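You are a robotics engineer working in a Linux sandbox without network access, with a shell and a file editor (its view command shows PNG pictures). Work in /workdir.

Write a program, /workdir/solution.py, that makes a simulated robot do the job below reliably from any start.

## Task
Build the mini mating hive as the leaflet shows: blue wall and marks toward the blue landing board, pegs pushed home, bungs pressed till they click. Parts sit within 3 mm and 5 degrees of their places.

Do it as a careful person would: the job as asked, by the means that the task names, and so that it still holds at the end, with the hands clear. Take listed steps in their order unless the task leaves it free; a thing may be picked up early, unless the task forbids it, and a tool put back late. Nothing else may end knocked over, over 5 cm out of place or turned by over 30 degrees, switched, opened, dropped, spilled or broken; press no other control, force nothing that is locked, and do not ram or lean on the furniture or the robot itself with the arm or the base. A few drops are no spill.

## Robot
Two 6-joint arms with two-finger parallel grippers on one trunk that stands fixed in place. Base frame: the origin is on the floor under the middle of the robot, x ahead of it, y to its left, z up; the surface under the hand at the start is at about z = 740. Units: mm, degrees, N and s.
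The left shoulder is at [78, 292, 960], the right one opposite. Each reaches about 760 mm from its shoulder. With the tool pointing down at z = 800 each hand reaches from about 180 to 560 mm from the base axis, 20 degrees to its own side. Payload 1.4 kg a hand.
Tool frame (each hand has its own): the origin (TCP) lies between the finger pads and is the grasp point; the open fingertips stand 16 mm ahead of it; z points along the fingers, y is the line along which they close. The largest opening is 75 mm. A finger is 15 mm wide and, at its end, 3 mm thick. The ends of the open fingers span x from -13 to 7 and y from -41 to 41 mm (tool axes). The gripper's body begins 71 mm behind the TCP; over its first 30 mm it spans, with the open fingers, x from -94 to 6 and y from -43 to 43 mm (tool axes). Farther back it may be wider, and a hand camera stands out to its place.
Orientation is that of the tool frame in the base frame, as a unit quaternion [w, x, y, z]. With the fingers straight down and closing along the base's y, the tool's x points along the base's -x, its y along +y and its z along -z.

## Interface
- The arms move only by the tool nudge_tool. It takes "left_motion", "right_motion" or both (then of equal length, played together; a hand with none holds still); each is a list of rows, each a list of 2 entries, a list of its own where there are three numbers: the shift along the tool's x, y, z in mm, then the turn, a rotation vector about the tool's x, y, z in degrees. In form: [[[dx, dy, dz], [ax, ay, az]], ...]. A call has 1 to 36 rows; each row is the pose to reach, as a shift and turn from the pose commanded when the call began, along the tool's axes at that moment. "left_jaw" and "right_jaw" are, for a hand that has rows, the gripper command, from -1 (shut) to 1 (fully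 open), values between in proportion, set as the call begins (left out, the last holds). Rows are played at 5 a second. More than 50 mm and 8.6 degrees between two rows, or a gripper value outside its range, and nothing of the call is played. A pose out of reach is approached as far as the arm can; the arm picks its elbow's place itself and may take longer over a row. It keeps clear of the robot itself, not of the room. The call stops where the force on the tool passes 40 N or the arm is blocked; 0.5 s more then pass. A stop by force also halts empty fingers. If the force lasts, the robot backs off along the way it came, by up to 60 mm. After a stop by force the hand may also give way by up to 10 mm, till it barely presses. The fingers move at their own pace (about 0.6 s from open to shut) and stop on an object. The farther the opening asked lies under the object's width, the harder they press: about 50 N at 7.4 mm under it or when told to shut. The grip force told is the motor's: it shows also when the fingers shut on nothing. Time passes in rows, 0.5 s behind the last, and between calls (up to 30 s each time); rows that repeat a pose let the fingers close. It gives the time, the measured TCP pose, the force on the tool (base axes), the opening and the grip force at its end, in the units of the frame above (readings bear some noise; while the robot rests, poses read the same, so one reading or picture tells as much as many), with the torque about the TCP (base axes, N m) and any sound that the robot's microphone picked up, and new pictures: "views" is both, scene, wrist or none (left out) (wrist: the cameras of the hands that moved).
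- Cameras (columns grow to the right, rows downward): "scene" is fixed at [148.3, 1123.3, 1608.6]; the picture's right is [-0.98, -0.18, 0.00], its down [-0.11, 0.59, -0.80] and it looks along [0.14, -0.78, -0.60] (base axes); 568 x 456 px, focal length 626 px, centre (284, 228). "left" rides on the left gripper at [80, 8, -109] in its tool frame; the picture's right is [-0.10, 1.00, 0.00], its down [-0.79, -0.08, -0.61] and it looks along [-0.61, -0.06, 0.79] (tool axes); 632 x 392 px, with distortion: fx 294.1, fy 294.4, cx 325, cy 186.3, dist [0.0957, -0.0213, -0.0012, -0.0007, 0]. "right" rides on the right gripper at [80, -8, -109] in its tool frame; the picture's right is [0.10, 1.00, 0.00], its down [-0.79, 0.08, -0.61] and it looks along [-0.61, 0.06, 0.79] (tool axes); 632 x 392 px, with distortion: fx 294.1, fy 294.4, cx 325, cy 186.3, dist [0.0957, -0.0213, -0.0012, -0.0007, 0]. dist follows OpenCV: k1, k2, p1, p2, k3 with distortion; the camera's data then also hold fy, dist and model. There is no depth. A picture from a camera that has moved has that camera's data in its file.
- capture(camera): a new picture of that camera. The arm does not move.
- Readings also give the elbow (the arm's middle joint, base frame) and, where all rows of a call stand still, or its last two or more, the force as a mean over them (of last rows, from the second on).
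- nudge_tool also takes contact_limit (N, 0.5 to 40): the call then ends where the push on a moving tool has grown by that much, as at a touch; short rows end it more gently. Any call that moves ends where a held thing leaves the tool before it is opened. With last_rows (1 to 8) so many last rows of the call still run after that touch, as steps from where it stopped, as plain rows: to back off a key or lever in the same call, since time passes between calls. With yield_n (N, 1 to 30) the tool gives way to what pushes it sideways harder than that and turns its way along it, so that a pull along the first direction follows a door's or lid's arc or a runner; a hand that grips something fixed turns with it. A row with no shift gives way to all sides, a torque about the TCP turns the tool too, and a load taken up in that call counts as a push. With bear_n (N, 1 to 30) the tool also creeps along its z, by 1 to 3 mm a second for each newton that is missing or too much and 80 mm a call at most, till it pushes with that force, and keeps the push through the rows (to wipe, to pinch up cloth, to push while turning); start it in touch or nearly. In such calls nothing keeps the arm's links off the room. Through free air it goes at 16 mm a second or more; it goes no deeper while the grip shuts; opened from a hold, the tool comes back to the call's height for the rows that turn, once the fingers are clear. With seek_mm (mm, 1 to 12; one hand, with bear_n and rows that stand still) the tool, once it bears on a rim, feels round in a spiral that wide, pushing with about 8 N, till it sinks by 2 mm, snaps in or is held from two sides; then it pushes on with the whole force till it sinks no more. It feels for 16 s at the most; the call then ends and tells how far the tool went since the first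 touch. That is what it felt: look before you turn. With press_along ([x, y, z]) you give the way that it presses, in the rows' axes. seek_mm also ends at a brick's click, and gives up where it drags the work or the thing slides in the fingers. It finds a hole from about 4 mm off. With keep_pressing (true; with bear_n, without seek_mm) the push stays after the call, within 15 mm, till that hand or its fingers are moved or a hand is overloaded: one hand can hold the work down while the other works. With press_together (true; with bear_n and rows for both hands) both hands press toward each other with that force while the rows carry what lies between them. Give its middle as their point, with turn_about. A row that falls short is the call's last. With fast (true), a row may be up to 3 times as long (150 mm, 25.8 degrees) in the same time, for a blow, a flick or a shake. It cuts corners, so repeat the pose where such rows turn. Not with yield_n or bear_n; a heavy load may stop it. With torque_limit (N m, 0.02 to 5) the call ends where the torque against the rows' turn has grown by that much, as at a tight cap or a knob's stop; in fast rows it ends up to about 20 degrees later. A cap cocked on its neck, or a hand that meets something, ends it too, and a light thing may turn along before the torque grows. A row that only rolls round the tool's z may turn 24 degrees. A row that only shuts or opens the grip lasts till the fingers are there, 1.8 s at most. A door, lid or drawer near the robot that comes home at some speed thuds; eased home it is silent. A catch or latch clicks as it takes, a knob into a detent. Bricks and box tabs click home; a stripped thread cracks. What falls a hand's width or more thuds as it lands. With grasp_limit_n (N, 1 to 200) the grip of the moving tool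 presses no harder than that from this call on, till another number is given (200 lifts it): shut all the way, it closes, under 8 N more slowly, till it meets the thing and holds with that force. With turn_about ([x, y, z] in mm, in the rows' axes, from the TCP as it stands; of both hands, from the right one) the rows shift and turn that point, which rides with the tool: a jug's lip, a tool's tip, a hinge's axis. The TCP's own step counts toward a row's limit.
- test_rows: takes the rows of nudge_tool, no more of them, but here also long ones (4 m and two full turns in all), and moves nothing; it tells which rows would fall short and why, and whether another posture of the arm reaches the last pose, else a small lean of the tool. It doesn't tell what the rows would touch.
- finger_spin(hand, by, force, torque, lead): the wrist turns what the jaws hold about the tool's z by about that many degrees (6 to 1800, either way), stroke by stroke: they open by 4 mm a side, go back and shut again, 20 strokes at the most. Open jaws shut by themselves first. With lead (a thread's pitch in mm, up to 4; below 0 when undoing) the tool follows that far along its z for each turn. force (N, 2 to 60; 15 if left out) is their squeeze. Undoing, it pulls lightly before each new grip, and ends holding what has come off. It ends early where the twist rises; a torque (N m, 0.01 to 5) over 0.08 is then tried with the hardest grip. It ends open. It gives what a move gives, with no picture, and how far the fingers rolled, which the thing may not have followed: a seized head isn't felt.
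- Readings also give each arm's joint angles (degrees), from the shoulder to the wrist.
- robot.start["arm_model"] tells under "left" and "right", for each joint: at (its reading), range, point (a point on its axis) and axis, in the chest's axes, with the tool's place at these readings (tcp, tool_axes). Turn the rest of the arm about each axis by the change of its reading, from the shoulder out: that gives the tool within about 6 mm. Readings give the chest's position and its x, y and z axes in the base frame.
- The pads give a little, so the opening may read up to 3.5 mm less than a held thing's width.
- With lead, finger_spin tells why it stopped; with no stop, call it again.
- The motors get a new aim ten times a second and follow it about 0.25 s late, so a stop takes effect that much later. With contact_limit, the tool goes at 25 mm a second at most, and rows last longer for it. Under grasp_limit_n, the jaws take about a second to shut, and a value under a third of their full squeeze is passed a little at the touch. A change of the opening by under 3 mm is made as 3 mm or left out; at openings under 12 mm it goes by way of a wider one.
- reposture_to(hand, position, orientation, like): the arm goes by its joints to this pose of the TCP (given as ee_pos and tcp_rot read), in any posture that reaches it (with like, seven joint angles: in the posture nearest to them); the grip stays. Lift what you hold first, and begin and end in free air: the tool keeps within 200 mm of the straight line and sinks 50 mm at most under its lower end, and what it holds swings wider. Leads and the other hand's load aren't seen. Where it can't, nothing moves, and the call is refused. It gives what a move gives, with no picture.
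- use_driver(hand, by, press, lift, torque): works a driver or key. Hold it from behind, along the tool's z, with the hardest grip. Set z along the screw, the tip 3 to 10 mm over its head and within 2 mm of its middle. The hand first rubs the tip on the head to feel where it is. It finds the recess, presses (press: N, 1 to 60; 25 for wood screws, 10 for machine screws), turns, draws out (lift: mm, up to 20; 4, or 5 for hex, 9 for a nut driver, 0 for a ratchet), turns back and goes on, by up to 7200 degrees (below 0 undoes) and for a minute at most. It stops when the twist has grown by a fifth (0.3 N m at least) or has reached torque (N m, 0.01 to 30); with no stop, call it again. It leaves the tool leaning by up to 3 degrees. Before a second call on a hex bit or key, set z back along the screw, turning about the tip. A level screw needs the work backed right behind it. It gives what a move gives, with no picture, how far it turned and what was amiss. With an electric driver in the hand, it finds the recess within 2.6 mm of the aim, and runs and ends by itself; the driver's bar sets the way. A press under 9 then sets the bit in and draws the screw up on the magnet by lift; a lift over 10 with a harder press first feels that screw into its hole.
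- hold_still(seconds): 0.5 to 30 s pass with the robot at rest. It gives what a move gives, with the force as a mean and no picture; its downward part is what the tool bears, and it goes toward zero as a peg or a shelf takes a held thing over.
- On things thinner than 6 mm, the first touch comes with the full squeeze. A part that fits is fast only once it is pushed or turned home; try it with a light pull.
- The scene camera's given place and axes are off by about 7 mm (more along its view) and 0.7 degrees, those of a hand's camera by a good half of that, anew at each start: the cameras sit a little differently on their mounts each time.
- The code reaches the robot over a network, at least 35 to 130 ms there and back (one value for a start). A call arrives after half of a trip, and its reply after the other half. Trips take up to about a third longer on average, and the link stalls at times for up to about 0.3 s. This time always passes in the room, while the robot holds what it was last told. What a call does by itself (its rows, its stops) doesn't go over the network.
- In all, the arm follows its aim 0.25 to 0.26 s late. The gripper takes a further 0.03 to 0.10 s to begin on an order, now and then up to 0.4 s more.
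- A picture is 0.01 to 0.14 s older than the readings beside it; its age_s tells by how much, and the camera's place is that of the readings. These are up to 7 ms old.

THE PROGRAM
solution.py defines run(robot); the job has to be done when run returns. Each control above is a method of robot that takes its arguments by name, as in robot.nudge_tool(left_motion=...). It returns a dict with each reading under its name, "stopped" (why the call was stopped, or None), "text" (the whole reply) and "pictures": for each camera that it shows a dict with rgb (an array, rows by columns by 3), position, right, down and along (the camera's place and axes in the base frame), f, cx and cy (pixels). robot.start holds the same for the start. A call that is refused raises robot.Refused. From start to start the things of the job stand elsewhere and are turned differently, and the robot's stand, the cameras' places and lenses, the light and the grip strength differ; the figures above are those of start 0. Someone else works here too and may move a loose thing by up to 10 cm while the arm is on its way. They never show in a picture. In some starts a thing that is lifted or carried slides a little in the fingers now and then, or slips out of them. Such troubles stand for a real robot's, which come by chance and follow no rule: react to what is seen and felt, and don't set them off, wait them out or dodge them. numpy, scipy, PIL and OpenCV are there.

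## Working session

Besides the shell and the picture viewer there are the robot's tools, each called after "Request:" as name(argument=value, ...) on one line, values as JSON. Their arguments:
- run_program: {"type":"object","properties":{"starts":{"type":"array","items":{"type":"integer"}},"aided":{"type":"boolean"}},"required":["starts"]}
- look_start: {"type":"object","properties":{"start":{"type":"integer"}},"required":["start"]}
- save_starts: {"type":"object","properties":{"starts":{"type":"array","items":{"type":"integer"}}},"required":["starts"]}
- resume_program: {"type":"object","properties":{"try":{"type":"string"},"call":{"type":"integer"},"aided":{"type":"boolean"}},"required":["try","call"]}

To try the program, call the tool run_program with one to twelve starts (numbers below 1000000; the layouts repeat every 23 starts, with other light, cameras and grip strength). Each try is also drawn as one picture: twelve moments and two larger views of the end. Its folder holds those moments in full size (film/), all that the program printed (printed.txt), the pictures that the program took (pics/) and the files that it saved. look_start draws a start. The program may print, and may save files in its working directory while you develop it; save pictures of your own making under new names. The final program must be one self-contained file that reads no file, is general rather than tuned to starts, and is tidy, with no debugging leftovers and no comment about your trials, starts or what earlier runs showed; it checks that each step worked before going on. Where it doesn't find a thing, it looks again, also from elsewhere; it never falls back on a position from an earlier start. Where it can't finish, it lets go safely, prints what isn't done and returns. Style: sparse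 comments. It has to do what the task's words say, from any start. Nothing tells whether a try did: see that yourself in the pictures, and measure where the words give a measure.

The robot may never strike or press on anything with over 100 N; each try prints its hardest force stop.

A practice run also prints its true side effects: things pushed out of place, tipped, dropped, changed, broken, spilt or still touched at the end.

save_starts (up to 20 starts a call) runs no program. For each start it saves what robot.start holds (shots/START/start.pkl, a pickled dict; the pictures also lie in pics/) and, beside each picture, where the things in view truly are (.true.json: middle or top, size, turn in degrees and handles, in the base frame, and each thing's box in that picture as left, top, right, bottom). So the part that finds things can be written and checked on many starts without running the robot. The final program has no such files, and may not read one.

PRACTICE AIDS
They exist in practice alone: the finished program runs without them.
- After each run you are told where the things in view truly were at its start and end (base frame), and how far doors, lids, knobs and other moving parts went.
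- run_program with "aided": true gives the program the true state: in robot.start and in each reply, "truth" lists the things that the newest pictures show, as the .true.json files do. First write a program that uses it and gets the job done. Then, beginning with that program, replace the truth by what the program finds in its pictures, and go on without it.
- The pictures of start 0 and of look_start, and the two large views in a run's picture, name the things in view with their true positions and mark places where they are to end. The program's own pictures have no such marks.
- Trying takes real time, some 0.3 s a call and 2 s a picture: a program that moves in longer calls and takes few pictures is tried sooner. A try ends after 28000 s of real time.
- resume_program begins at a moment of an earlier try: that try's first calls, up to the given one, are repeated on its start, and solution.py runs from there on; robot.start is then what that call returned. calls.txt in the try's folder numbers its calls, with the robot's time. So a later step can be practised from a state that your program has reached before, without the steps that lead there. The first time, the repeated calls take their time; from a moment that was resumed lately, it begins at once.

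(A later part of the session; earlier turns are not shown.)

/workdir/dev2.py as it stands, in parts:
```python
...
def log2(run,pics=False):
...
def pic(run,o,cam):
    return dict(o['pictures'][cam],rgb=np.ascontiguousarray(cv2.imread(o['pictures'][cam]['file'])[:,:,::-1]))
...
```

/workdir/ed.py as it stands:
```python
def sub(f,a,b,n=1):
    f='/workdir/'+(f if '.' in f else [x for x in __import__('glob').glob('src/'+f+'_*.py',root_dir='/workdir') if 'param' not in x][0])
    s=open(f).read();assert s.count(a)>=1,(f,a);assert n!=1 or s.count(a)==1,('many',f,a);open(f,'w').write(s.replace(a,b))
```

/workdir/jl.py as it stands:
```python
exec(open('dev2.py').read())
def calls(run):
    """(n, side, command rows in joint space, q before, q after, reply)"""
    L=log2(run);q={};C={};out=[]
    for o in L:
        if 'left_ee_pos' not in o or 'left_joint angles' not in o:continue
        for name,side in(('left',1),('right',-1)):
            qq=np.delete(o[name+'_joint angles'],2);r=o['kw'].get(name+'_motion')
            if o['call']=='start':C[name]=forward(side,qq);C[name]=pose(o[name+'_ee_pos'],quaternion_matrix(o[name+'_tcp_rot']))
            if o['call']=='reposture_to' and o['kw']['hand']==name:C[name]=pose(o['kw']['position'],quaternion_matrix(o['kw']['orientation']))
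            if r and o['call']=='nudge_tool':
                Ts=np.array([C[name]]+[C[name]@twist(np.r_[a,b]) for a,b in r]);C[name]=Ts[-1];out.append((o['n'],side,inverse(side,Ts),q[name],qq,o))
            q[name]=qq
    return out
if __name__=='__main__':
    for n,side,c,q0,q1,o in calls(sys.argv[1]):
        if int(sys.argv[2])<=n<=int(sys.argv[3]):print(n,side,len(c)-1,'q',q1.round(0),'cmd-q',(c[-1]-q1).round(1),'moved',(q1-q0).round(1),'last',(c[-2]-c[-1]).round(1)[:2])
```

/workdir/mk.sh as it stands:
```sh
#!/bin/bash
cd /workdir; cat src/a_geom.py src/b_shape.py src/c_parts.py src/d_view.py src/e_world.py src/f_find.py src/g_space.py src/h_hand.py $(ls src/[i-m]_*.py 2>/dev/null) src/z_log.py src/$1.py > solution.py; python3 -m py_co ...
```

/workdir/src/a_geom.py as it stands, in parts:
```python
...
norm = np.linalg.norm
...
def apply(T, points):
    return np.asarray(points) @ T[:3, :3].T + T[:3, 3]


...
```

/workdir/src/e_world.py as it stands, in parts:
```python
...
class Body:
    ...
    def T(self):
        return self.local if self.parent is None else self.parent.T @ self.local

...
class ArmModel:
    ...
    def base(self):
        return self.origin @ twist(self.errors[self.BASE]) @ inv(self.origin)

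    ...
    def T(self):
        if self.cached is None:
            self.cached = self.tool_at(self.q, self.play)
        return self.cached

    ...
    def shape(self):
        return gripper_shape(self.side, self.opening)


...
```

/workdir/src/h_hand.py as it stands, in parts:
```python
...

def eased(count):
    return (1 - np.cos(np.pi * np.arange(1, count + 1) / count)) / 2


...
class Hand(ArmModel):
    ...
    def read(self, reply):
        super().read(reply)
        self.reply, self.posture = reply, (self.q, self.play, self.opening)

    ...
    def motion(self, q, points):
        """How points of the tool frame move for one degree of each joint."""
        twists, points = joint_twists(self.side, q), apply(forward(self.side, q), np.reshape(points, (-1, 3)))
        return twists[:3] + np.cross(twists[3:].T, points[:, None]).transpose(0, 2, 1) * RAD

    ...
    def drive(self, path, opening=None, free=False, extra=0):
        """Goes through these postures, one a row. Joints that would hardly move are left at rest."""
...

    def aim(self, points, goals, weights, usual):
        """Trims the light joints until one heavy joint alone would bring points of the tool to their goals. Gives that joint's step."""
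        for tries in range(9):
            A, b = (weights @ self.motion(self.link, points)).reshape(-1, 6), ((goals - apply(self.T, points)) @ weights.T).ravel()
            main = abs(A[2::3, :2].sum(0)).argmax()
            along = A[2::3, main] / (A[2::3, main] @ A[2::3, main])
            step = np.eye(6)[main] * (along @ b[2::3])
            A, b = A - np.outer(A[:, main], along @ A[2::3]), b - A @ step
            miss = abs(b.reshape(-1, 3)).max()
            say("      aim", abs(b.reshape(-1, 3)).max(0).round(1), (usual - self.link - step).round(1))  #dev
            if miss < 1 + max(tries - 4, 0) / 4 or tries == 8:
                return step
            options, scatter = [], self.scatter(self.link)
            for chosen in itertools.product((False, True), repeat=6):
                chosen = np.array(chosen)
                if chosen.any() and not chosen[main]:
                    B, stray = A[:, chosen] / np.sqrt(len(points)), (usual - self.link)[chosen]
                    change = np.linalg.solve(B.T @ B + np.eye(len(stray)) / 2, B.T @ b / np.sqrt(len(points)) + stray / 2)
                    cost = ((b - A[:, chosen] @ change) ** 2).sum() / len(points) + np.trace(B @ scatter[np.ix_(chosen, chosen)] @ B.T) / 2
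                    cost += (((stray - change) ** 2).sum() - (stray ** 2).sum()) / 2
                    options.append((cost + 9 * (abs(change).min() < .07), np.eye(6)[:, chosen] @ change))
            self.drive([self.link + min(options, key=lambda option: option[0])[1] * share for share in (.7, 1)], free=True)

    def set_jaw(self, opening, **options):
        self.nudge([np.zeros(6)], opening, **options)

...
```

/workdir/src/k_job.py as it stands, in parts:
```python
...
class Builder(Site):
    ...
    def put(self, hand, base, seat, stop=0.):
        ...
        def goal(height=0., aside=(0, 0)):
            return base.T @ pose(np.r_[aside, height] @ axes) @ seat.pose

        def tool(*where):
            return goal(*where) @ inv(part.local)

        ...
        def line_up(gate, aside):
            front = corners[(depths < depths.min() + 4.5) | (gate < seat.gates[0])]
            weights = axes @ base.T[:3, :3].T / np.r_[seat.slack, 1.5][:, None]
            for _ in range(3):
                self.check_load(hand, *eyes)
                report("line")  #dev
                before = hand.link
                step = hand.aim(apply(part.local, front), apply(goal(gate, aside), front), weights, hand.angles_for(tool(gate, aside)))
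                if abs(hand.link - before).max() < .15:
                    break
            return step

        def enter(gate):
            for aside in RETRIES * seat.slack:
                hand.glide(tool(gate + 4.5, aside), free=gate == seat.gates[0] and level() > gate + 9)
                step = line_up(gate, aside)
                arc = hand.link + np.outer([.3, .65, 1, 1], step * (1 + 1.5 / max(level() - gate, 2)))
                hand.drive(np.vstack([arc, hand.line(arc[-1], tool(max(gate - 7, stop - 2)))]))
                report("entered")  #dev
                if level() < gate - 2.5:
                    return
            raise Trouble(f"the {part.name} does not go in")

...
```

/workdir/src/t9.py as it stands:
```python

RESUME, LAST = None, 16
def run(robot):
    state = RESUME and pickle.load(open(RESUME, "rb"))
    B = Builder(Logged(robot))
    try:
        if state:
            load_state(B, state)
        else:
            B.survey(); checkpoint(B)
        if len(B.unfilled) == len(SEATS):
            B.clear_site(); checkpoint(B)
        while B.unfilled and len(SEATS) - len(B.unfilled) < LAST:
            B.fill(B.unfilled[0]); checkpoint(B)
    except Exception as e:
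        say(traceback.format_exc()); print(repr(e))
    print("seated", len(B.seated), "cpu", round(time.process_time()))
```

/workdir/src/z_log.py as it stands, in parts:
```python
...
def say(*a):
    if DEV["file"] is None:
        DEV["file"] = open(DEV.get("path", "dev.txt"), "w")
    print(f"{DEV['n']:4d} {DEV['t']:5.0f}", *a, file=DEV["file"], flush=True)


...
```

```bash
cd /workdir && python3 - <<'E'
from ed import sub
s=open('src/h_hand.py').read()
a,b=s.index('    def aim(self'),s.index('    def set_jaw')
s=s[:a]+'''    def aim(self, points, goals, axes, slack, usual):
        """Trims the arm until one heavy joint alone would bring points of the tool to their goals along the third axis. Gives that joint's step."""
        for tries in range(9):
            A, b = axes @ self.motion(self.link, points), (goals - apply(self.T, points)) @ axes.T
            rate, height = A[:, 2].mean(0), -b[:, 2].mean()
            main = abs(rate[:2]).argmax()
            rise = np.eye(6)[main] / rate[main]
            A, b = (A - (A @ rise)[..., None] * rate) / slack[:, None], (b + height * A @ rise) / slack
            say("      aim", abs(b).max(0).round(1), round(height, 1), (usual - self.link + height * rise).round(1))  #dev
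            if abs(b).max() < 1 + max(tries - 4, 0) / 4 or tries == 8:
                return -height * rise
            change = self.best_trim(A.reshape(-1, 6) / np.sqrt(len(b)), b.ravel() / np.sqrt(len(b)), usual - self.link, main)
            if not STANDOFF - 1.5 < height + rate @ change < STANDOFF + 2.5:
                change += rise * (STANDOFF - height - rate @ change)
            self.drive([self.link + .7 * change, self.link + change], free=True)

    def best_trim(self, A, b, stray, spared):
        """The change of a few joints that best solves A @ change = b, as each joint that moves adds its scatter."""
        options, scatter = [], self.scatter(self.link)
        for chosen in map(np.array, itertools.product((False, True), repeat=6)):
            if chosen.any() and not chosen[spared]:
                B, change = A * chosen, np.zeros(6)
                change = np.linalg.solve(B.T @ B + np.eye(6) / 2, B.T @ b + stray * chosen / 2)
                cost = norm(b - B @ change) ** 2 + (np.trace(B @ scatter @ B.T) + norm(stray - change) ** 2) / 2
                options.append((cost + 9 * (abs(change[chosen]).min() < .07), change))
        return min(options, key=lambda option: option[0])[1]

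'''.replace("B, change = A * chosen, np.zeros(6)","B = A * chosen")+s[b:]
s=s.replace("def eased(count)","STANDOFF = 4.5\n\n\ndef eased(count)")
open('src/h_hand.py','w').write(s)
sub('k','''            weights = axes @ base.T[:3, :3].T / np.r_[seat.slack, 1.5][:, None]
''','')
sub('k',"apply(goal(gate, aside), front), weights, hand.angles_for","apply(goal(gate, aside), front), axes @ base.T[:3, :3].T, np.r_[seat.slack, 1.5], hand.angles_for")
sub('k',"tool(gate + 4.5, aside)","tool(gate + STANDOFF, aside)")
E
python3 dry.py 4; grep -c "aim" v/dry4.txt; sed -n 25,50p v/dry4.txt; sed -i 's/RESUME, LAST = None, 16/RESUME, LAST = None, 6/' src/t9.py; ./mk.sh t9
```

```text
4 cpu26 t917 pics239 ASIDE bun:R25>lay scr:L1 lon:L5/8 lon:L4/-8 blu:L1 gre:L9/-14 par:L1 cup:R3 lad:R2 fra:R3 fra:R2x2 fra:R1 yel:L2 whi:R2 cov:L2 lid:L1 peg:L1 peg:R2 bun:L1 bun:R8>pass
69
  25    67    in hand [ -8.1   0.   27.5 178.4  -0.  -23.8]
  25    67    line 11.6 [ 1.21  1.81 10.94  0.58 -0.37 -0.06] floor [464.1  17.8 740. ]
  25    67       aim [0.1 0.8 0. ] 5.9 [ 0.   0.  -0.  -0.1  0.   0.1]
  26    69    entered -1.6 [ 0.21  0.32 -1.6  -0.04 -0.02 -0.01] floor [464.1  17.8 740. ]
  29    74  deviation [0. 0.] [ -0.  -0.   0.   0.   0. 180.]
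  29    74  pick long wall left seat 5.4 lean 8 w 5.0 [  6.   0. 108. 178.   0.  23.]
  32    85    at grasp [ 0.2  0.8  1.3 -0.1 -0.   0. ]
  33    86    width 5.0 5.0 0.0
  35    89    width 5.0
  35    90    in hand [ -34.3    0.   101.6 -178.5    0.   -23.5]
  35    90  move long wall left seat 0.7
  37    97    in hand [ -34.3    0.   101.6 -178.5    0.   -23.5]
  38   100    in hand [ -34.3    0.   101.6 -178.5    0.   -23.5]
  38   100    line 18.7 [-1.04 -1.04 18.58 -0.17  0.03  0.12] floor [464.1  17.8 740. ]
  38   100       aim [1.1 9.4 0.2] 4.6 [ 0.1 -0.2  0.5 -0.9  0.  -0. ]
  39   101       aim [0.6 2.5 0. ] 3.4 [ 0.1  0.2 -0.3  0.   0.   0.2]
  40   103       aim [1.  1.3 0.1] 3.2 [ 0.1  0.2 -0.3  0.  -0.1  0.2]
  41   104       aim [1.  1.1 0.1] 3.2 [ 0.1  0.2 -0.3  0.  -0.1  0.2]
  42   105       aim [1.1 0.9 0.1] 3.2 [ 0.1  0.2 -0.3  0.  -0.2  0.2]
  43   107       aim [1.  0.7 0.1] 3.7 [ 0.1  0.1 -0.2  0.  -0.2  0.2]
  43   107    in hand [ -34.3    0.   101.6 -178.5    0.   -23.5]
  43   107    line 17.7 [-0.95  1.43 17.66  0.45  0.01 -0.07] floor [464.1  17.8 740. ]
  43   107       aim [1.  0.7 0.1] 3.7 [ 0.1  0.1 -0.2  0.  -0.2  0.2]
  44   110    entered 7.4 [ 0.53  1.64  7.34  0.03 -0.05 -0.03] floor [464.1  17.8 740. ]
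  45   112    lowered -1.6 [-0.43 -0.46 -1.67 -0.15  0.02 -0.02] floor [464.1  17.8 740. ]
  48   117  deviation [0. 0.] [ 0. -0.  0.  0.  0.  0.]
```

Request:
run_program(starts=[0,14], aided=true)

```text
start 0: the program ran to its end; ended at 212 s after 97 calls; force stops 0; side effects: none; picture: runs/019_start0/film.png
truly, at the start (base frame, mm): hive floor middle [395.0, 73.0, 747.0], turned -91.0 degrees; long side wall middle [475.0, 361.0, 807.0], turned -96.0 degrees; long side wall middle [508.0, 357.0, 807.0], turned -96.0 degrees; entrance wall middle [373.0, 372.0, 811.0], turned -96.0 degrees; vent wall middle [406.0, 369.0, 811.0], turned -96.0 degrees; feeder partition middle [442.0, 365.0, 800.0], turned -96.0 degrees; floor screen middle [229.0, 190.0, 750.0], turned 6.0 degrees; feeder cup middle [485.0, -299.0, 788.0], turned -70.0 degrees; feeder ladder middle [490.0, -427.0, 789.0], turned 71.0 degrees; mini frame middle [491.0, -163.0, 788.0], turned -91.0 degrees; mini frame middle [529.0, -163.0, 788.0], turned -91.0 degrees; mini frame middle [567.0, -164.0, 788.0], turned -91.0 degrees; mini frame middle [605.0, -164.0, 788.0], turned -91.0 degrees; entrance slide middle [211.0, 104.0, 798.0], turned -96.0 degrees; vent slide middle [540.0, 148.0, 744.0], turned 4.0 degrees; inner cover middle [333.0, -209.0, 751.0], turned -95.0 degrees
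truly, at the end (base frame, mm): hive floor middle [395.0, 73.0, 747.0], turned -91.0 degrees; long side wall middle [475.0, 361.0, 807.0], turned -96.0 degrees; long side wall middle [508.0, 357.0, 807.0], turned -96.0 degrees; entrance wall middle [373.0, 372.0, 811.0], turned -96.0 degrees; vent wall middle [406.0, 369.0, 811.0], turned -96.0 degrees; feeder partition middle [442.0, 365.0, 800.0], turned -96.0 degrees; floor screen middle [395.0, 83.0, 760.0], turned -91.0 degrees; feeder cup middle [485.0, -299.0, 788.0], turned -70.0 degrees; feeder ladder middle [490.0, -427.0, 789.0], turned 71.0 degrees; mini frame middle [491.0, -163.0, 788.0], turned -91.0 degrees; mini frame middle [529.0, -163.0, 788.0], turned -91.0 degrees; mini frame middle [567.0, -164.0, 788.0], turned -91.0 degrees; mini frame middle [605.0, -164.0, 788.0], turned -91.0 degrees; entrance slide middle [211.0, 104.0, 798.0], turned -96.0 degrees; vent slide middle [540.0, 148.0, 744.0], turned 4.0 degrees; inner cover middle [333.0, -209.0, 751.0], turned -95.0 degrees
KeyError(<<run_path>.Body object at 0x7f28019fa950>)
seated 1 cpu 40

start 14: the program ran to its end; ended at 619 s after 394 calls; force stops 0; side effects: none; picture: runs/019_start14/film.png
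truly, at the start (base frame, mm): hive floor middle [392.0, 128.0, 747.0], turned -89.0 degrees; long side wall middle [478.0, 430.0, 807.0], turned -90.0 degrees; long side wall middle [511.0, 430.0, 807.0], turned -90.0 degrees; entrance wall middle [376.0, 430.0, 811.0], turned -90.0 degrees; vent wall middle [409.0, 430.0, 811.0], turned -90.0 degrees; feeder partition middle [445.0, 430.0, 800.0], turned -90.0 degrees; floor screen middle [232.0, 207.0, 750.0], turned 91.0 degrees; feeder cup middle [438.0, -244.0, 788.0], turned 179.0 degrees; feeder ladder middle [627.0, -141.0, 789.0], turned 91.0 degrees; mini frame middle [374.0, -105.0, 788.0], turned -97.0 degrees; mini frame middle [412.0, -110.0, 788.0], turned -97.0 degrees; mini frame middle [449.0, -114.0, 788.0], turned -97.0 degrees; mini frame middle [487.0, -119.0, 788.0], turned -97.0 degrees; entrance slide middle [190.0, 106.0, 798.0], turned -92.0 degrees; vent slide middle [556.0, 256.0, 744.0], turned -133.0 degrees; inner cover middle [262.0, -224.0, 751.0], turned -89.0 degrees
truly, at the end (base frame, mm): hive floor middle [392.0, 128.0, 747.0], turned -89.0 degrees; long side wall middle [478.0, 430.0, 807.0], turned -90.0 degrees; long side wall middle [511.0, 430.0, 807.0], turned -90.0 degrees; entrance wall middle [376.0, 430.0, 811.0], turned -90.0 degrees; vent wall middle [409.0, 430.0, 811.0], turned -90.0 degrees; feeder partition middle [445.0, 430.0, 800.0], turned -90.0 degrees; floor screen middle [392.0, 139.0, 760.0], turned 91.0 degrees; feeder cup middle [438.0, -244.0, 788.0], turned 179.0 degrees; feeder ladder middle [627.0, -141.0, 789.0], turned 91.0 degrees; mini frame middle [374.0, -105.0, 788.0], turned -97.0 degrees; mini frame middle [412.0, -110.0, 788.0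], turned -97.0 degrees; mini frame middle [449.0, -114.0, 788.0], turned -97.0 degrees; mini frame middle [487.0, -119.0, 788.0], turned -97.0 degrees; entrance slide middle [190.0, 106.0, 798.0], turned -92.0 degrees; vent slide middle [556.0, 256.0, 744.0], turned -133.0 degrees; inner cover middle [262.0, -224.0, 751.0], turned -89.0 degrees
KeyError(<<run_path>.Body object at 0x7f889164e950>)
seated 1 cpu 53
```

```bash
cd /workdir; grep -A200 CHECKPOINT runs/019_start0/dev.txt | cut -c1-170 | head -70; echo; grep -A400 CHECKPOINT runs/019_start14/dev.txt | cut -c1-170 | grep -v "see\|in hand" | head -70
```

```text
  42    82 CHECKPOINT 0 cpu 31
  42    82 aside bung
  42    82  pick bung left lay 8.4 lean 0 w 33.0 [   0.   -0.   18. -146.  106.    0.]
  44   118    see l flo:95/718 walr:66/64 frar:67/252 lon3:99/81 lon4:97/114 fra5:86/131 fra6:80/99 fra7:81/93 fra8:52/46 cov:100/69 whi:87/38 bun16:96/57
  46   120    see l flo:97/539 walr:39/31 frar:70/199 lon3:95/39 lon4:98/53 fra5:83/64 fra6:65/49 fra7:75/28 fra8:64/22 cov:100/21 whi:78/18 bun16:93/45
  47   123    at grasp [ 1.4  0.8  1.  -0.2  0.1  0.1]
  48   124    at grasp [ 0.5  0.3 -0.1 -0.2  0.1  0.1]
  49   126    width 32.2 33.0 50.0
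  51   128    see l flo:98/761 walr:39/44 frar:71/282 lon3:95/55 lon4:99/79 fra5:80/82 fra6:65/55 fra7:76/41 fra8:59/22 cov:100/27 whi:82/22 bun16:87/70
  51   128    in hand [ 8.000e-01  1.000e-01  1.660e+01  1.448e+02 -1.053e+02 -1.500e+00]
  51   128  move bung left lay 7.8
  54   139    see l flo:98/40 smar:80/88 cov:91/323 cup:52/23 lad:37/57 bun16:75/73 peg18:93/28 peg19:67/102
  54   139    in hand [ 6.000e-01  1.000e-01  1.690e+01  1.452e+02 -1.056e+02 -8.000e-01]
  55   142    lowered 1.3 [-0.25 -2.18  1.07 -0.64  0.08  0.  ] floor [394.   64.3 740. ]
  56   143    lowered 1.3 [-0.51 -2.46  1.07 -0.67  0.05 -0.05] floor [394.   64.3 740. ]
  57   145    lowered 1.2 [-0.31 -2.44  1.01 -0.69 -0.02 -0.05] floor [394.   64.3 740. ]
  58   146    lowered 1.1 [-0.3  -2.3   0.96 -0.65 -0.03 -0.05] floor [394.   64.3 740. ]
  62   152    see l flo:100/59 smar:88/59 cov:89/290 cup:52/58 lad:47/90 bun16:95/58 peg18:88/8 peg19:71/48
  62   152  deviation [285.7   0.5] [ 206.5 -152.6 -125.1   -0.5    0.3 -110.1]
  62   152 CHECKPOINT 0 cpu 38
  62   152  pick screen left seat 0.9 lean 0 w 7.6 [  -1.    0.   23.   -0. -165.   -0.]
  64   158    see l flo:98/436 walr:49/130 frar:70/10 smar:82/482 blu:80/171 lid:85/292 scr:92/561 yel:80/174 bun17:91/32
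  66   161    see l flo:96/263 walr:53/128 smar:84/502 blu:63/112 lid:96/289 scr:93/519 yel:70/158
  67   163    at grasp [ 1.4  0.8  0.5 -0.   0.1  0.1]
  68   164    at grasp [1.7 0.6 1.1 0.  0.2 0.1]
  69   166    at grasp [-0.2  0.7  0.2 -0.3 -0.  -0.1]
  70   167    width 7.2 7.6 49.7
  72   170    see l flo:98/214 walr:55/122 smar:85/519 blu:54/81 lid:97/291 scr:86/580 yel:65/158
  72   170    in hand [ -6.6   0.   23.   -0.  165.1   0.2]
  72   170  move screen left seat 0.0
  75   182    see rl flo:95/510 walr:22/9 frar:62/206 smar:81/516 gre:85/33 par:69/45 lon3:91/127 lon4:85/115 fra5:77/84 cov:88/185 cup:58/99 lad:51/39 scr:70/744 whi:94/
  75   182    in hand [-6.500e+00  1.000e-01  2.280e+01 -1.000e-01  1.651e+02  1.000e-01]
  77   185    see rl flo:94/365 walr:25/8 frar:58/90 smar:82/316 gre:70/20 par:65/26 lon3:89/99 lon4:82/85 fra5:75/53 cov:84/136 cup:66/67 lad:44/25 scr:75/506 whi:73/22 
  77   185    in hand [-6.600e+00  1.000e-01  2.280e+01 -1.000e-01  1.649e+02  3.000e-01]
  77   185    line 5.8 [-1.14 -2.56  5.43 -0.53 -0.03 -0.04] floor [394.   64.7 740. ]
  77   185       aim [2.4 5.1 0.2] 0.4 [ 0.   0.2 -0.5 -0.2  0.3  0.1]
  78   186       aim [0.1 2.  0.2] 5.0 [ 0.   0.2 -0.4  0.2  0.3  0.1]
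  79   188       aim [1.5 1.9 0.1] 5.2 [ 0.   0.2 -0.4  0.2  0.1  0.6]
  80   189       aim [1.4 1.8 0.1] 5.4 [ 0.   0.1 -0.3  0.1  0.1 -0.1]
  81   190       aim [0.6 0.8 0.1] 6.1 [ 0.   0.  -0.1  0.   0.1  0.2]
  82   191    see rl flo:96/453 frar:66/157 smar:76/450 gre:76/25 par:69/26 lon3:87/98 lon4:86/98 fra5:83/54 cov:89/133 cup:45/64 lad:36/28 scr:67/705 whi:93/67 bun16:78/
  82   191    in hand [-6.500e+00  1.000e-01  2.280e+01 -1.000e-01  1.651e+02  3.000e-01]
  82   191    line 11.6 [ 1.87  1.94 10.89  0.53 -0.5  -0.09] floor [394.   64.6 740. ]
  82   191       aim [0.3 1.  0.1] 5.9 [-0.  -0.1  0.1 -0.1  0.   0.1]
  83   193       aim [0.6 1.  0.1] 6.1 [-0.  -0.1  0.  -0.1  0.   0.4]
  84   194       aim [0.5 1.  0.1] 6.1 [-0.  -0.1  0.  -0.1  0.   0.3]
  85   195       aim [3.  3.  0.3] 5.4 [-0.   0.1 -0.1  0.5  0.1  0.3]
  86   197       aim [1.  0.9 0.1] 6.0 [-0.  -0.   0.   0.1 -0.  -0.2]
  87   198    see rl flo:96/345 walr:44/9 frar:69/133 smar:76/292 gre:75/24 par:76/38 lon3:85/98 lon4:83/90 fra5:76/54 cov:86/133 cup:58/64 lad:47/32 scr:68/522 whi:92/52
  87   198    in hand [-6.600e+00  1.000e-01  2.290e+01 -1.000e-01  1.652e+02  2.000e-01]
  87   198    line 11.9 [ 2.19  2.77 10.91  0.89 -0.51  0.23] floor [394.   64.6 740. ]
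  87   198       aim [0.7 1.1 0.1] 5.9 [-0.  -0.1  0.1  0.1 -0.1 -0.3]
  88   199       aim [0.6 1.  0.2] 6.2 [-0.  -0.1  0.   0.1 -0.2 -0.5]
  89   200       aim [1.3 0.2 0.1] 5.7 [-0.  -0.   0.   0.1  0.1 -0.1]
  90   202       aim [1.3 0.1 0.1] 5.9 [-0.  -0.   0.   0.1  0.1 -0.1]
  91   203       aim [1.2 0.7 0.1] 5.9 [-0.  -0.1  0.   0.1 -0.  -0.4]
  92   205       aim [0.7 1.  0.2] 6.2 [-0.  -0.1  0.   0.1 -0.2 -0.4]
  93   207    entered 0.3 [-0.08  0.25  0.22  0.1   0.07  0.11] floor [394.   64.6 740. ]
  97   212    see rl flo:98/602 walr:23/13 frar:58/330 smar:85/479 gre:78/37 par:70/54 lon3:90/134 lon4:83/115 fra5:75/73 fra6:41/37 fra7:72/40 fra8:70/10 cov:88/169 cup:
  97   212  deviation [0.9 0.2] [ 0.5 -0.2 -0.7 -0.2 -0.   0. ]
  97   212 CHECKPOINT 1 cpu 40
  97   212 Traceback (most recent call last):
  File "solution.py", line 2208, in run
    B.fill(B.unfilled[0]); checkpoint(B)
    ~~~~~~^^^^^^^^^^^^^^^
  File "solution.py", line 2121, in fill
    self.bring(part, seat)
    ~~~~~~~~~~^^^^^^^^^^^^
  File "solution.py", line 2091, in bring
    if self.certainty[part] < .7 and not self.holder(part):

  42    82 CHECKPOINT 0 cpu 30
  42    82 aside bung
  42    82  pick bung left lay 8.2 lean 0 w 33.0 [ -1.   4.  18. 106. 146.  -0.]
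  47   122    at grasp [ 2.2  2.4  0.6 -0.3  0.2 -0. ]
  48   124    at grasp [ 0.1 -0.1  0.1  0.   0.1  0. ]
  49   125    width 32.1 33.0 57.0
  51   127  move bung left lay 7.6
  54   133    lowered 1.7 [ 0.83  0.35  1.66 -0.07  0.09  0.16] floor [391.5 112.9 740. ]
  55   135    lowered 1.3 [ 0.89  0.19  1.25 -0.1   0.01  0.18] floor [391.5 112.9 740. ]
  56   137    lowered 1.3 [ 1.24 -0.08  1.21 -0.12 -0.08  0.16] floor [391.5 112.9 740. ]
  57   138    lowered 1.1 [ 1.42 -0.79  0.99 -0.14 -0.18  0.08] floor [391.5 112.9 740. ]
  61   144  deviation [197.5   0.3] [  31.4  149.3 -125.3    0.3   -0.3 -124.9]
  61   144 CHECKPOINT 0 cpu 36
  61   144  pick screen right seat 1.3 lean 0 w 7.6 [-23.   0.  23.   0. 165.  -0.]
  67   159    at grasp [-2.  -5.5  0.7  0.5 -0.6  0.1]
  68   161    at grasp [-1.5 -2.  -4.3  0.2 -0.4  0.1]
  69   162    at grasp [-0.7 -1.  -1.8  0.1 -0.2  0.1]
  70   163    width 7.0 7.6 56.9
  72   166  move screen right seat 0.4
  77   177    line 9.2 [ 3.3  -0.4   8.87 -0.48  0.04 -0.3 ] floor [391.4 112.7 740. ]
  77   177       aim [8.4 2.9 0.5] 3.9 [ 0.3  0.6 -1.1 -0.2  0.4 -0. ]
  78   179       aim [5.4 6.9 0.8] 7.2 [ 0.5 -0.6  1.   0.3  1.   0.3]
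  79   180       aim [2.4 1.3 0.7] 6.0 [ 0.5 -0.5  0.9 -0.9  1.2  0.1]
  80   182       aim [1.  1.8 0.9] 4.1 [ 0.5  0.1 -0.3  0.4  1.2  0. ]
  81   183       aim [1.7 2.3 0.9] 4.1 [ 0.5  0.1 -0.4  0.6  1.2  0. ]
  82   184       aim [2.9 1.1 0.7] 10.3 [ 0.5 -0.5  1.  -1.   1.2  0. ]
  83   186       aim [1.9 2.7 0.9] 10.1 [ 0.5 -0.6  0.9 -0.4  1.3 -0. ]
  84   187       aim [2.5 2.6 0.9] 9.8 [ 0.5 -0.5  0.9 -0.3  1.4  0.4]
  85   188       aim [1.2 1.5 1. ] 6.8 [ 0.5 -0.2  0.2  0.   1.4 -0. ]
  86   189    line 13.2 [-3.13  1.6  11.51 -0.59  1.55 -0.18] floor [391.4 112.7 740. ]
  86   189       aim [2.6 0.7 1. ] 6.5 [ 0.5 -0.2  0.3  0.   1.5 -0.1]
  87   191       aim [4.1 4.  0.8] 6.4 [ 0.5 -0.2  0.4 -1.   1.5  0.4]
  88   192       aim [0.5 1.8 0.7] 6.8 [ 0.5 -0.2  0.4 -0.2  1.2  0.4]
  89   194       aim [1.3 0.9 1. ] 6.8 [ 0.5 -0.2  0.4 -0.1  1.4  0.1]
  90   195       aim [1.  0.9 1. ] 7.0 [ 0.5 -0.3  0.4 -0.2  1.6  0.3]
  91   196       aim [0.8 0.7 1. ] 4.3 [ 0.5 -0.2  0.2 -0.1  1.6  0.1]
  92   197    line 10.4 [-1.68  1.11  8.84 -0.85  1.21 -0.12] floor [391.4 112.7 740. ]
  92   197       aim [1.2 0.7 1. ] 3.8 [ 0.5 -0.3  0.6 -0.3  1.5  0.1]
  93   199       aim [0.7 2.4 0.9] 3.9 [ 0.5 -0.4  0.6 -0.3  1.3 -0.1]
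  94   200       aim [1.2 1.1 1. ] 5.1 [ 0.5 -0.5  0.9 -0.5  1.6  0.3]
  95   201       aim [1.1 1.1 1. ] 5.1 [ 0.6 -0.5  0.9 -0.5  1.6  0.2]
  96   203       aim [0.9 1.5 1. ] 5.3 [ 0.6 -0.5  0.9 -0.5  1.6  0.2]
  97   204       aim [0.7 1.1 1.1] 2.8 [ 0.6 -0.1  0.   0.   1.6 -0.3]
  98   206    entered 5.0 [-1.95  0.14  4.4  -0.4   0.45  0.14] floor [391.4 112.7 740. ]
 100   209    line 9.0 [ 3.47  1.09  8.83 -0.05 -0.21 -0.57] floor [391.4 112.7 740. ]
 100   209       aim [9.  1.3 0.4] 3.8 [ 0.3  0.4 -0.8 -0.2 -0.2 -0.3]
 101   210       aim [5.3 7.4 0.6] 5.9 [ 0.4 -0.9  1.6 -0.1  0.8  0.2]
 102   212       aim [1.  0.7 0.9] 4.7 [ 0.5 -0.2  0.3 -0.1  1.4  0. ]
 103   213       aim [0.9 0.5 0.9] 8.2 [ 0.5 -0.6  1.  -0.7  1.4 -0. ]
 104   214    line 15.3 [-4.1   1.12 13.62 -0.56  1.48 -0.05] floor [391.4 112.7 740. ]
 104   214       aim [3.2 1.7 0.9] 8.6 [ 0.3 -0.7  1.3 -0.7  1.4 -0. ]
 105   215       aim [3.6 4.2 0.5] 11.4 [ 0.3 -1.   2.  -0.9  0.8  0.4]
 106   217       aim [2.7 3.1 0.6] 8.3 [ 0.3 -0.7  1.3 -0.5  0.8 -0.2]
 107   218       aim [0.4 0.9 0.6] 3.7 [ 0.3 -0.1  0.2 -0.1  0.9  0.1]
 108   219    line 9.2 [-0.9   1.17  8.26 -0.46  0.79 -0.12] floor [391.4 112.7 740. ]
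 108   219       aim [0.2 1.  0.6] 3.3 [ 0.4 -0.2  0.3 -0.2  0.9  0. ]
 109   220       aim [0.9 0.9 0.6] 3.3 [ 0.4 -0.1  0.2 -0.1  0.9 -0.3]
 110   223    entered 4.6 [-0.97 -0.16  3.95 -0.54  0.41  0.15] floor [391.4 112.7 740. ]
 112   225    line 15.7 [-0.44  4.77 14.79  0.4   0.8  -0.31] floor [391.4 112.7 740. ]
 112   225       aim [4.5 3.7 0.1] 9.8 [ 0.4  0.  -0.  -0.2  0.2  0. ]
 113   227       aim [2.5 2.5 0.6] 1.4 [ 0.5 -0.1  0.1 -0.2  0.9  0.5]
 114   228       aim [2.9 0.3 0.7] 4.8 [ 0.5 -0.3  0.6 -0.7  1.2  0.4]
 115   230       aim [2.  1.7 1. ] 5.1 [ 0.6 -0.3  0.6 -0.7  1.6  0.1]
 116   231       aim [1.4 1.4 1. ] 9.8 [ 0.6 -0.8  1.6 -0.9  1.6  0.1]
 117   232       aim [0.7 0.4 1. ] 3.0 [ 0.6 -0.1 -0.  -0.   1.6  0.1]
 118   233    line 9.5 [-1.54  0.87  7.86 -0.96  1.26 -0.05] floor [391.4 112.7 740. ]
 118   233       aim [1.4 1.3 1.1] 2.9 [ 0.5  0.  -0.2  0.2  1.6  0.1]
 119   235       aim [1.8 4.4 0.7] 10.3 [ 0.5 -0.7  1.3 -0.5  1.   0.1]
 120   236       aim [5.4 2.6 1.1] 13.2 [ 0.5 -1.   1.8 -0.6  1.6  0.1]
 121   237       aim [1.3 1.7 0.9] 10.0 [ 0.5 -0.6  1.2 -0.6  1.3  0.1]
```

```bash
cd /workdir && grep -A900 CHECKPOINT runs/019_start14/dev.txt | cut -c1-150 | grep -v "see\|in hand\|aim\|line" | sed -n 20,70p; python3 jl.py 019_start14 62 88 | cut -c1-170
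```

```text
  98   206    entered 5.0 [-1.95  0.14  4.4  -0.4   0.45  0.14] floor [391.4 112.7 740. ]
 110   223    entered 4.6 [-0.97 -0.16  3.95 -0.54  0.41  0.15] floor [391.4 112.7 740. ]
 133   255    entered 6.6 [-1.98  2.72  5.68  0.5   0.71 -0.4 ] floor [391.4 112.7 740. ]
 161   293    entered 5.4 [-1.49 -1.38  4.95 -0.25  0.33  0.12] floor [391.4 112.7 740. ]
 180   319    entered 5.3 [-3.93 -0.16  4.47 -0.2   0.77  0.06] floor [391.4 112.7 740. ]
 192   336    entered 5.6 [-2.99  1.    4.9   0.64  0.39  0.07] floor [391.4 112.7 740. ]
 192   336  TROUBLE Trouble('the screen does not go in')
 193   338  move screen right seat 0.6
 210   362    entered 4.7 [-2.19 -0.99  4.52  0.03  0.23  0.17] floor [391.6 112.7 740. ]
 233   394    entered 6.6 [-2.79  1.77  5.85  0.26  0.72  0.  ] floor [391.6 112.7 740. ]
 245   411    entered 6.0 [-2.06  2.85  5.2   0.62  0.49 -0.14] floor [391.6 112.7 740. ]
 257   427    entered 5.8 [-2.39  2.53  5.28  0.11  0.55 -0.04] floor [391.6 112.7 740. ]
 267   441    entered 5.7 [-1.86  1.09  5.24  0.18  0.38  0.03] floor [391.6 112.7 740. ]
 272   448    entered 5.8 [-2.41  2.32  5.2   0.18  0.53 -0.06] floor [391.5 112.7 740. ]
 272   448  TROUBLE Trouble('the screen does not go in')
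 273   450  move screen right seat 0.6
 293   479    entered 4.9 [-0.19 -0.39  4.44 -0.22  0.43 -0.06] floor [391.5 112.7 740. ]
 319   515    entered 5.5 [-1.73  2.11  4.89  0.32  0.52 -0.19] floor [391.5 112.7 740. ]
 327   526    entered 5.0 [-1.88  3.15  4.44  0.44  0.38 -0.11] floor [391.5 112.7 740. ]
 338   542    entered 5.4 [-2.95  0.47  4.89  0.42  0.29  0.07] floor [391.5 112.7 740. ]
 347   554    entered 5.0 [-0.57 -0.75  4.75 -0.13  0.24 -0.01] floor [391.5 112.7 740. ]
 371   586    entered 4.9 [-2.64  0.07  4.27 -0.06  0.72  0.18] floor [391.5 112.7 740. ]
 371   586  TROUBLE Trouble('the screen does not go in')
 372   588  move screen right seat 0.6
 390   614    entered 0.5 [-0.88  0.89  0.28  0.08  0.15 -0.1 ] floor [391.6 112.7 740. ]
 394   619  deviation [0.7 0.2] [-5.000e-01 -2.000e-01 -6.000e-01 -3.000e-01 -1.000e-01 -1.799e+02]
 394   619 CHECKPOINT 1 cpu 53
 394   619 Traceback (most recent call last):
    B.fill(B.unfilled[0]); checkpoint(B)
    ~~~~~~^^^^^^^^^^^^^^^
    self.bring(part, seat)
    ~~~~~~~~~~^^^^^^^^^^^^
    if self.certainty[part] < .7 and not self.holder(part):
       ~~~~~~~~~~~~~~^^^^^^
KeyError: <<run_path>.Body object at 0x7f889164e950>

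62 1 22 q [-59.  18.  75.  84.  92.   1.] cmd-q [-0.3 -1.9  1.8 -0.7  0.4 -0.5] moved [-74.  -37.4  19.7  19.6   0.5 -92.4] last [0. 0.]
63 -1 17 q [ 70.  55.  62.  50.  82. -20.] cmd-q [ 0.6  1.1  0.2 -1.  -0.8  1.1] moved [ 56.   16.5   4.1 -34.8  -7.6  86.8] last [0. 0.]
64 -1 1 q [ 70.  55.  62.  50.  82. -20.] cmd-q [ 0.6  1.1  0.2 -1.  -0.7  1. ] moved [ 0.   0.   0.   0.  -0.1  0.1] last [0. 0.]
65 -1 7 q [ 70.  57.  61.  46.  82. -20.] cmd-q [ 0.8  1.9 -1.4 -0.5 -0.   0.8] moved [ 0.   2.6 -1.6 -3.2  0.1  0.5] last [0. 0.]
66 -1 1 q [ 70.  57.  61.  46.  82. -20.] cmd-q [ 0.8  1.8 -1.4 -0.5 -0.   0.8] moved [0.  0.1 0.  0.  0.  0. ] last [0. 0.]
67 -1 8 q [ 70.  62.  58.  44.  83. -20.] cmd-q [ 1.   1.5 -0.8 -0.2  0.5  1. ] moved [ 0.3  4.8 -2.4 -2.8  0.5  0.2] last [0. 0.]
68 -1 5 q [ 70.  61.  59.  44.  82. -19.] cmd-q [ 0.8 -1.8  0.6  0.9 -0.8  0.8] moved [ 0.2 -1.2  0.8  0.6 -0.5  0.2] last [0. 0.]
69 -1 5 q [ 70.  62.  59.  44.  83. -19.] cmd-q [ 0.9  2.  -1.3  0.  -0.1 -0.1] moved [ 0.   0.6 -0.2  0.   0.2  0. ] last [0. 0.]
70 -1 1 q [ 70.  62.  58.  44.  83. -19.] cmd-q [ 0.8  1.7 -0.8  0.  -0.1 -0.1] moved [ 0.1  0.3 -0.5  0.   0.   0. ] last [0. 0.]
71 -1 7 q [ 70.  60.  56.  48.  83. -19.] cmd-q [ 0.4 -2.3 -0.5  0.2  0.   0.1] moved [-0.5 -1.8 -2.2  3.7 -0.1 -0.1] last [0. 0.]
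72 -1 1 q [ 70.  60.  56.  48.  83. -19.] cmd-q [ 0.4 -2.3 -0.4  0.1  0.   0.1] moved [ 0.   0.  -0.1  0.1  0.   0. ] last [0. 0.]
73 -1 13 q [ 50.  70.  35.  62.  79. -38.] cmd-q [ 0.4  1.1  0.6 -0.5  0.4 -0.5] moved [-19.8  10.2 -21.2  14.4  -3.6 -18.5] last [0. 0.]
74 1 15 q [-18.  13. 119.  47.  41. -45.] cmd-q [ 0.7 -1.5  1.3 -1.7 -1.5 -0. ] moved [ 41.6  -4.7  44.  -36.1 -51.  -45.6] last [0. 0.]
75 1 1 q [-18.  13. 119.  47.  41. -45.] cmd-q [ 0.7 -1.5  1.3 -1.7 -1.5  0.1] moved [ 0.   0.   0.   0.   0.  -0.1] last [0. 0.]
75 -1 1 q [ 50.  70.  35.  63.  79. -38.] cmd-q [ 0.4  1.   0.7 -0.6  0.4 -0.4] moved [0. 0. 0. 0. 0. 0.] last [0. 0.]
76 -1 7 q [ 51.  69.  40.  58.  78. -38.] cmd-q [ 0.8 -2.4  1.  -1.3 -0.7  0.8] moved [ 1.2 -1.6  5.7 -4.5 -1.1  0.4] last [0. 0.]
77 1 1 q [-18.  13. 119.  47.  41. -45.] cmd-q [ 0.7 -1.4  1.3 -1.7 -1.5  0.1] moved [0. 0. 0. 0. 0. 0.] last [0. 0.]
77 -1 1 q [ 51.  69.  40.  58.  78. -38.] cmd-q [ 0.8 -2.4  1.  -1.3 -0.7  0.8] moved [0. 0. 0. 0. 0. 0.] last [0. 0.]
78 -1 4 q [ 51.  70.  38.  58.  77. -38.] cmd-q [ 0.2  1.5 -0.1 -0.6 -0.7 -0.5] moved [-0.3  1.  -2.1 -0.5 -0.6 -0.5] last [0. 0.]
79 -1 4 q [ 51.  70.  39.  59.  77. -38.] cmd-q [ 0.1 -2.5  1.4  0.1 -0.9  0.7] moved [ 0.  -0.2  0.2  1.3 -0.2  0.4] last [0. 0.]
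80 -1 4 q [ 51.  69.  40.  58.  77. -38.] cmd-q [ 0.2 -2.2  0.2 -0.4 -0.   0.9] moved [-0.1 -0.3  1.1 -1.4  0.1  0. ] last [0. 0.]
81 -1 4 q [ 51.  69.  40.  58.  77. -38.] cmd-q [ 0.2 -0.2 -1.4  1.3 -0.   1. ] moved [0. 0. 0. 0. 0. 0.] last [0. 0.]
82 -1 4 q [ 51.  69.  38.  59.  77. -38.] cmd-q [ 0.2 -0.2 -0.  -0.1 -0.   1. ] moved [ 0.   0.  -1.3  1.5  0.   0. ] last [0. 0.]
83 -1 4 q [ 51.  69.  38.  58.  77. -38.] cmd-q [ 0.1 -0.3  1.5 -1.1 -0.9 -0. ] moved [ 0.   0.   0.1 -0.7 -0.2  0. ] last [0. 0.]
84 -1 4 q [ 51.  69.  39.  58.  77. -38.] cmd-q [ 0.1 -0.2  1.4 -1.  -0.8 -0.5] moved [ 0.   0.   0.1 -0.1 -0.1 -0.5] last [0. 0.]
85 -1 4 q [ 51.  69.  39.  58.  77. -38.] cmd-q [ 0.1 -0.2  0.9 -0.6 -0.   0.7] moved [ 0.   0.   0.6 -0.3  0.1  0.6] last [0. 0.]
86 1 1 q [-18.  13. 120.  47.  41. -45.] cmd-q [ 0.6 -1.3  1.1 -1.7 -1.4  0.2] moved [ 0.   0.   0.   0.   0.  -0.1] last [0. 0.]
86 -1 1 q [ 51.  69.  39.  58.  77. -38.] cmd-q [ 0.1 -0.2  0.9 -0.6 -0.   0.7] moved [0. 0. 0. 0. 0. 0.] last [0. 0.]
87 -1 4 q [ 51.  69.  39.  59.  77. -38.] cmd-q [ 0.1 -0.3  1.1 -0.1 -0.  -0.9] moved [ 0.   0.1 -0.1  1.1  0.  -0.6] last [0. 0.]
88 -1 4 q [ 51.  69.  39.  58.  77. -38.] cmd-q [ 0.1 -0.2  1.1 -0.8  0.6  1.1] moved [ 0.  -0.1  0.  -0.9  0.4  0.2] last [0. 0.]
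```

```bash
cd /workdir && ls runs/019_start14/pics | sed -n 40,56p; cat up.py | head -20; cat mont.py | head -20; grep -n "def strain" -A14 src/g_space.py; grep -n "def reach_costs" -A45 src/g_space.py
```

```text
046_right.png
049_right.json
049_right.png
051_right.json
051_right.png
054_right.json
054_right.png
057_left.json
057_left.png
059_left.json
059_left.png
065_left.json
065_left.png
068_left.json
068_left.png
077_left.json
077_left.png
import sys,cv2
src,dst=sys.argv[1:3]
im=cv2.imread(src)
s=float(sys.argv[3]) if len(sys.argv)>3 else 2
if len(sys.argv)>4:
    x0,y0,x1,y1=map(int,sys.argv[4:8]); im=im[y0:y1,x0:x1]
cv2.imwrite(dst,cv2.resize(im,None,fx=s,fy=s,interpolation=cv2.INTER_CUBIC))
import sys,pickle,cv2,numpy as np
run=sys.argv[1];idx=[int(i) for i in sys.argv[2].split(',')];s=float(sys.argv[3]);cols=int(sys.argv[4])
L=pickle.load(open(f'runs/{run}/log.pkl','rb'))
ims=[]
for i in idx:
    im=L[i]['pictures'][L[i]['hand']]['rgb'][:,:,::-1]
    if len(sys.argv)>5:
        x0,y0,x1,y1=map(int,sys.argv[5:9]); im=im[y0:y1,x0:x1]
    im=cv2.resize(im,None,fx=s,fy=s,interpolation=cv2.INTER_CUBIC);cv2.putText(im,str(i),(5,20),0,.7,(0,255,255),2);ims.append(im)
while len(ims)%cols:ims.append(ims[0]*0)
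cv2.imwrite('v/a.png',np.vstack([np.hstack(ims[r:r+cols]) for r in range(0,len(ims),cols)]))
70:def strain(q):
71-    """How awkward a posture is; infinite where the arm cannot hold it."""
72-    spare = np.minimum(q - np.maximum(Q_MIN, [-120, -45, 26, -90, 20, -120]), np.minimum(Q_MAX, [120, 120, 170, 90, 160, 120]) - q)
73-    cost = (np.maximum(1 - spare / [20, 20, 25, 8, 25, 15], 0) ** 2).sum(-1) + (abs(q[..., 4] - 90) / 70) ** 2
74-    return np.where((spare > .5).all(-1), cost, np.inf)
75-
76-
77-def find_path(side, start, goal, room):
78-    """Postures from start to goal between which straight moves keep clear; room gives the clearance of postures."""
79-    ends = np.array([start, goal])
80-    cramped = room(ends)
81-
82-    def free(q):
83-        ramps = .7 * cramped - 1 + margin / 120 * cdist(q * MM_PER_DEGREE, ends * MM_PER_DEGREE)
84-        return room(q) >= np.minimum(ramps.min(1), margin)
155:def reach_costs(hand, tools, widths, out):
156-    """The strain of holding a part with the tool at these poses, of backing off, and of moving the part by out."""
157-    x, y, z, height = (tools[..., 2, k, None] for k in range(4))
158-    lowest = (height + x * HAND_CORNERS[0] + z * HAND_CORNERS[2] - abs(y) * np.maximum(HAND_CORNERS[1], (widths[:, None] + FINGER_PLAY) / 2 + 3)).min(-1)
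159-    costs, chosen = np.full(lowest.shape, np.inf), (lowest > TABLE_Z + .8) & (z[..., 0] < .5)
160-    costs[chosen] = strain(hand.angles_for(tools[chosen]))
161-    chosen = np.isfinite(costs)
162-    costs[chosen] += (strain(hand.angles_for(tools[chosen] @ backed(HOVER))) + strain(hand.angles_for(pose(out) @ tools[chosen]))) / 3
163-    return costs
164-
165-
166-def crowding(hand, tools, widths, out, obstacles):
167-    """A cost for how little room the hand has at these poses and on its ways to them."""
168-    room = np.full(len(tools), 8.)
169-    for ahead, back, extra in ((0, 0, 0), (0, 18, 1), (0, HOVER, 6), (.4, 0, 1), (1, 0, 3)):
170-        alive = np.flatnonzero(room > .8)
171-        q = hand.angles_for(pose(ahead * np.asarray(out)) @ tools[alive] @ backed(back))
172-        room[alive] = np.minimum(room[alive], clearance(arm_boxes(hand, q, widths[alive] + FINGER_PLAY), obstacles, 8 + extra) - extra)
173-    return np.where(room > .8, 3 / np.maximum(room, .8) - .375, np.inf)
174-
175-
176-def hold_costs(hand, Ts, poses, widths, out, obstacles, extra=0):
177-    """For each grasp the least cost over these alternative poses of the part, and which pose has it."""
178-    tools = Ts[:, None] @ poses
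179-    costs = reach_costs(hand, tools, widths, out) + np.reshape(extra, (-1, 1))
180-    i, j = np.nonzero(np.isfinite(costs))
181-    costs[i, j] += crowding(hand, tools[i, j], widths[j], out, obstacles)
182-    return costs.min(0), costs.argmin(0)
```

```bash
cd /workdir && cat dev2.py | head -30; cat > pv.py <<'E'
# pv.py RUN call:cam[:x0,y0,x1,y1] ... -> v/a.png
exec(open('dev2.py').read())
run=sys.argv[1];L={o['n']:o for o in log2(run)};ims=[]
for a in sys.argv[2:]:
    w=a.split(':');n=int(w[0]);cam={'l':'left','r':'right','s':'scene'}[w[1]]
    while cam not in L[n]['pictures']:n-=1
    im=pic(run,L[n],cam);im=im['rgb'] if isinstance(im,dict) else im;im=im[:,:,::-1]
    if len(w)>2:x0,y0,x1,y1=map(int,w[2].split(','));im=im[y0:y1,x0:x1]
    s=min(760/im.shape[1],480/im.shape[0]);im=cv2.resize(im,None,fx=s,fy=s,interpolation=cv2.INTER_CUBIC);cv2.putText(im,f'{n}{w[1]}',(5,20),0,.7,(0,255,255),2)
    ims.append(np.pad(im,((0,480-im.shape[0]),(0,760-im.shape[1]),(0,0))))
if len(ims)>1 and len(ims)%2:ims.append(ims[0]*0)
cv2.imwrite('v/a.png',ims[0] if len(ims)==1 else np.vstack([np.hstack(ims[r:r+2]) for r in range(0,len(ims),2)]))
E
rm -f v/a.png; python3 pv.py 019_start14 108:l 108:r
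```

```text
import sys,pickle,json,inspect,time,os
os.environ['OPENBLAS_NUM_THREADS']='1'
for f in ('a_geom','b_shape','c_parts','d_view','e_world','f_find','g_space','h_hand'):exec(compile(open(f'src/{f}.py').read(),f,'exec'))
np.set_printoptions(precision=2,suppress=True,linewidth=200)
_L={}
def log(run):
    if run not in _L:_L[run]=pickle.load(open(f'runs/{run}/log.pkl','rb'))
    return _L[run]
def start(s): return pickle.load(open(f'shots/{s}/start.pkl','rb'))
def truth(start):
    T={}
    for t in json.load(open(f'shots/{start%23}/pics/000_scene.true.json'))['things']:T.setdefault(t['name'],[]).append(t)
    return T
def defaults(f): return {k:v.default for k,v in inspect.signature(f).parameters.items()}
def overlay(v,items,scale=2,col=(0,255,0),up=None):
    im=cv2.resize(v.rgb,None,fx=scale,fy=scale,interpolation=cv2.INTER_CUBIC)
    for s in v.edges(items,range(len(items)),v.camera[2,:3],3. if scale<2.5 else 2.):
        for p in s.uv: cv2.circle(im,tuple(np.round(((p+.5)*scale-.5)*16).astype(int)),8,col,-1,cv2.LINE_AA,4)
    return im
def rectify(v,T,axis,h,a0,a1,b0,b1,s=4):
    A,B=np.meshgrid(np.arange(a0*s,a1*s+1)/s,np.arange(b1*s,b0*s-1,-1)/s);P=np.stack([A,B,A*0+h],-1)[...,AXIS_ORDER[axis]]
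    uv=v.pixels(apply(T,P)).astype(np.float32);return cv2.remap(v.rgb,uv[...,0],uv[...,1],cv2.INTER_CUBIC)
def br(im,g=.7): return (255*(im/255)**g).astype(np.uint8)
exec('def grid'+open('dev.py').read().split('def grid')[1].split('PLY=')[0].replace('rgb=False','rgb=True'))
def R4(v,T,axis,h,a0,a1,b0,b1,s=4,st=10): return grid(br(rectify(v,T,axis,h,a0,a1,b0,b1,s)),a0,a1,b0,b1,s,st)
def shapefit(build,obs,fixed=(),Rs=(4,3,2,2),psig=3.,p0=None,verbose=True):
    """obs: dict(v, T=cam<-model, sig=pose prior, cam=[other items], g=group sharing one model pose shift)"""
    p0=dict(p0 or defaults(build));p=dict(p0);keys=[k for k in p if k not in fixed and isinstance(p[k],(int,float))];n=len(keys)
    gs={}
    for ob in obs: ob.setdefault('g',id(ob));gs.setdefault(ob['g'],len(gs));ob['x']=np.zeros(6);ob.setdefault('T0',ob['T'])
```

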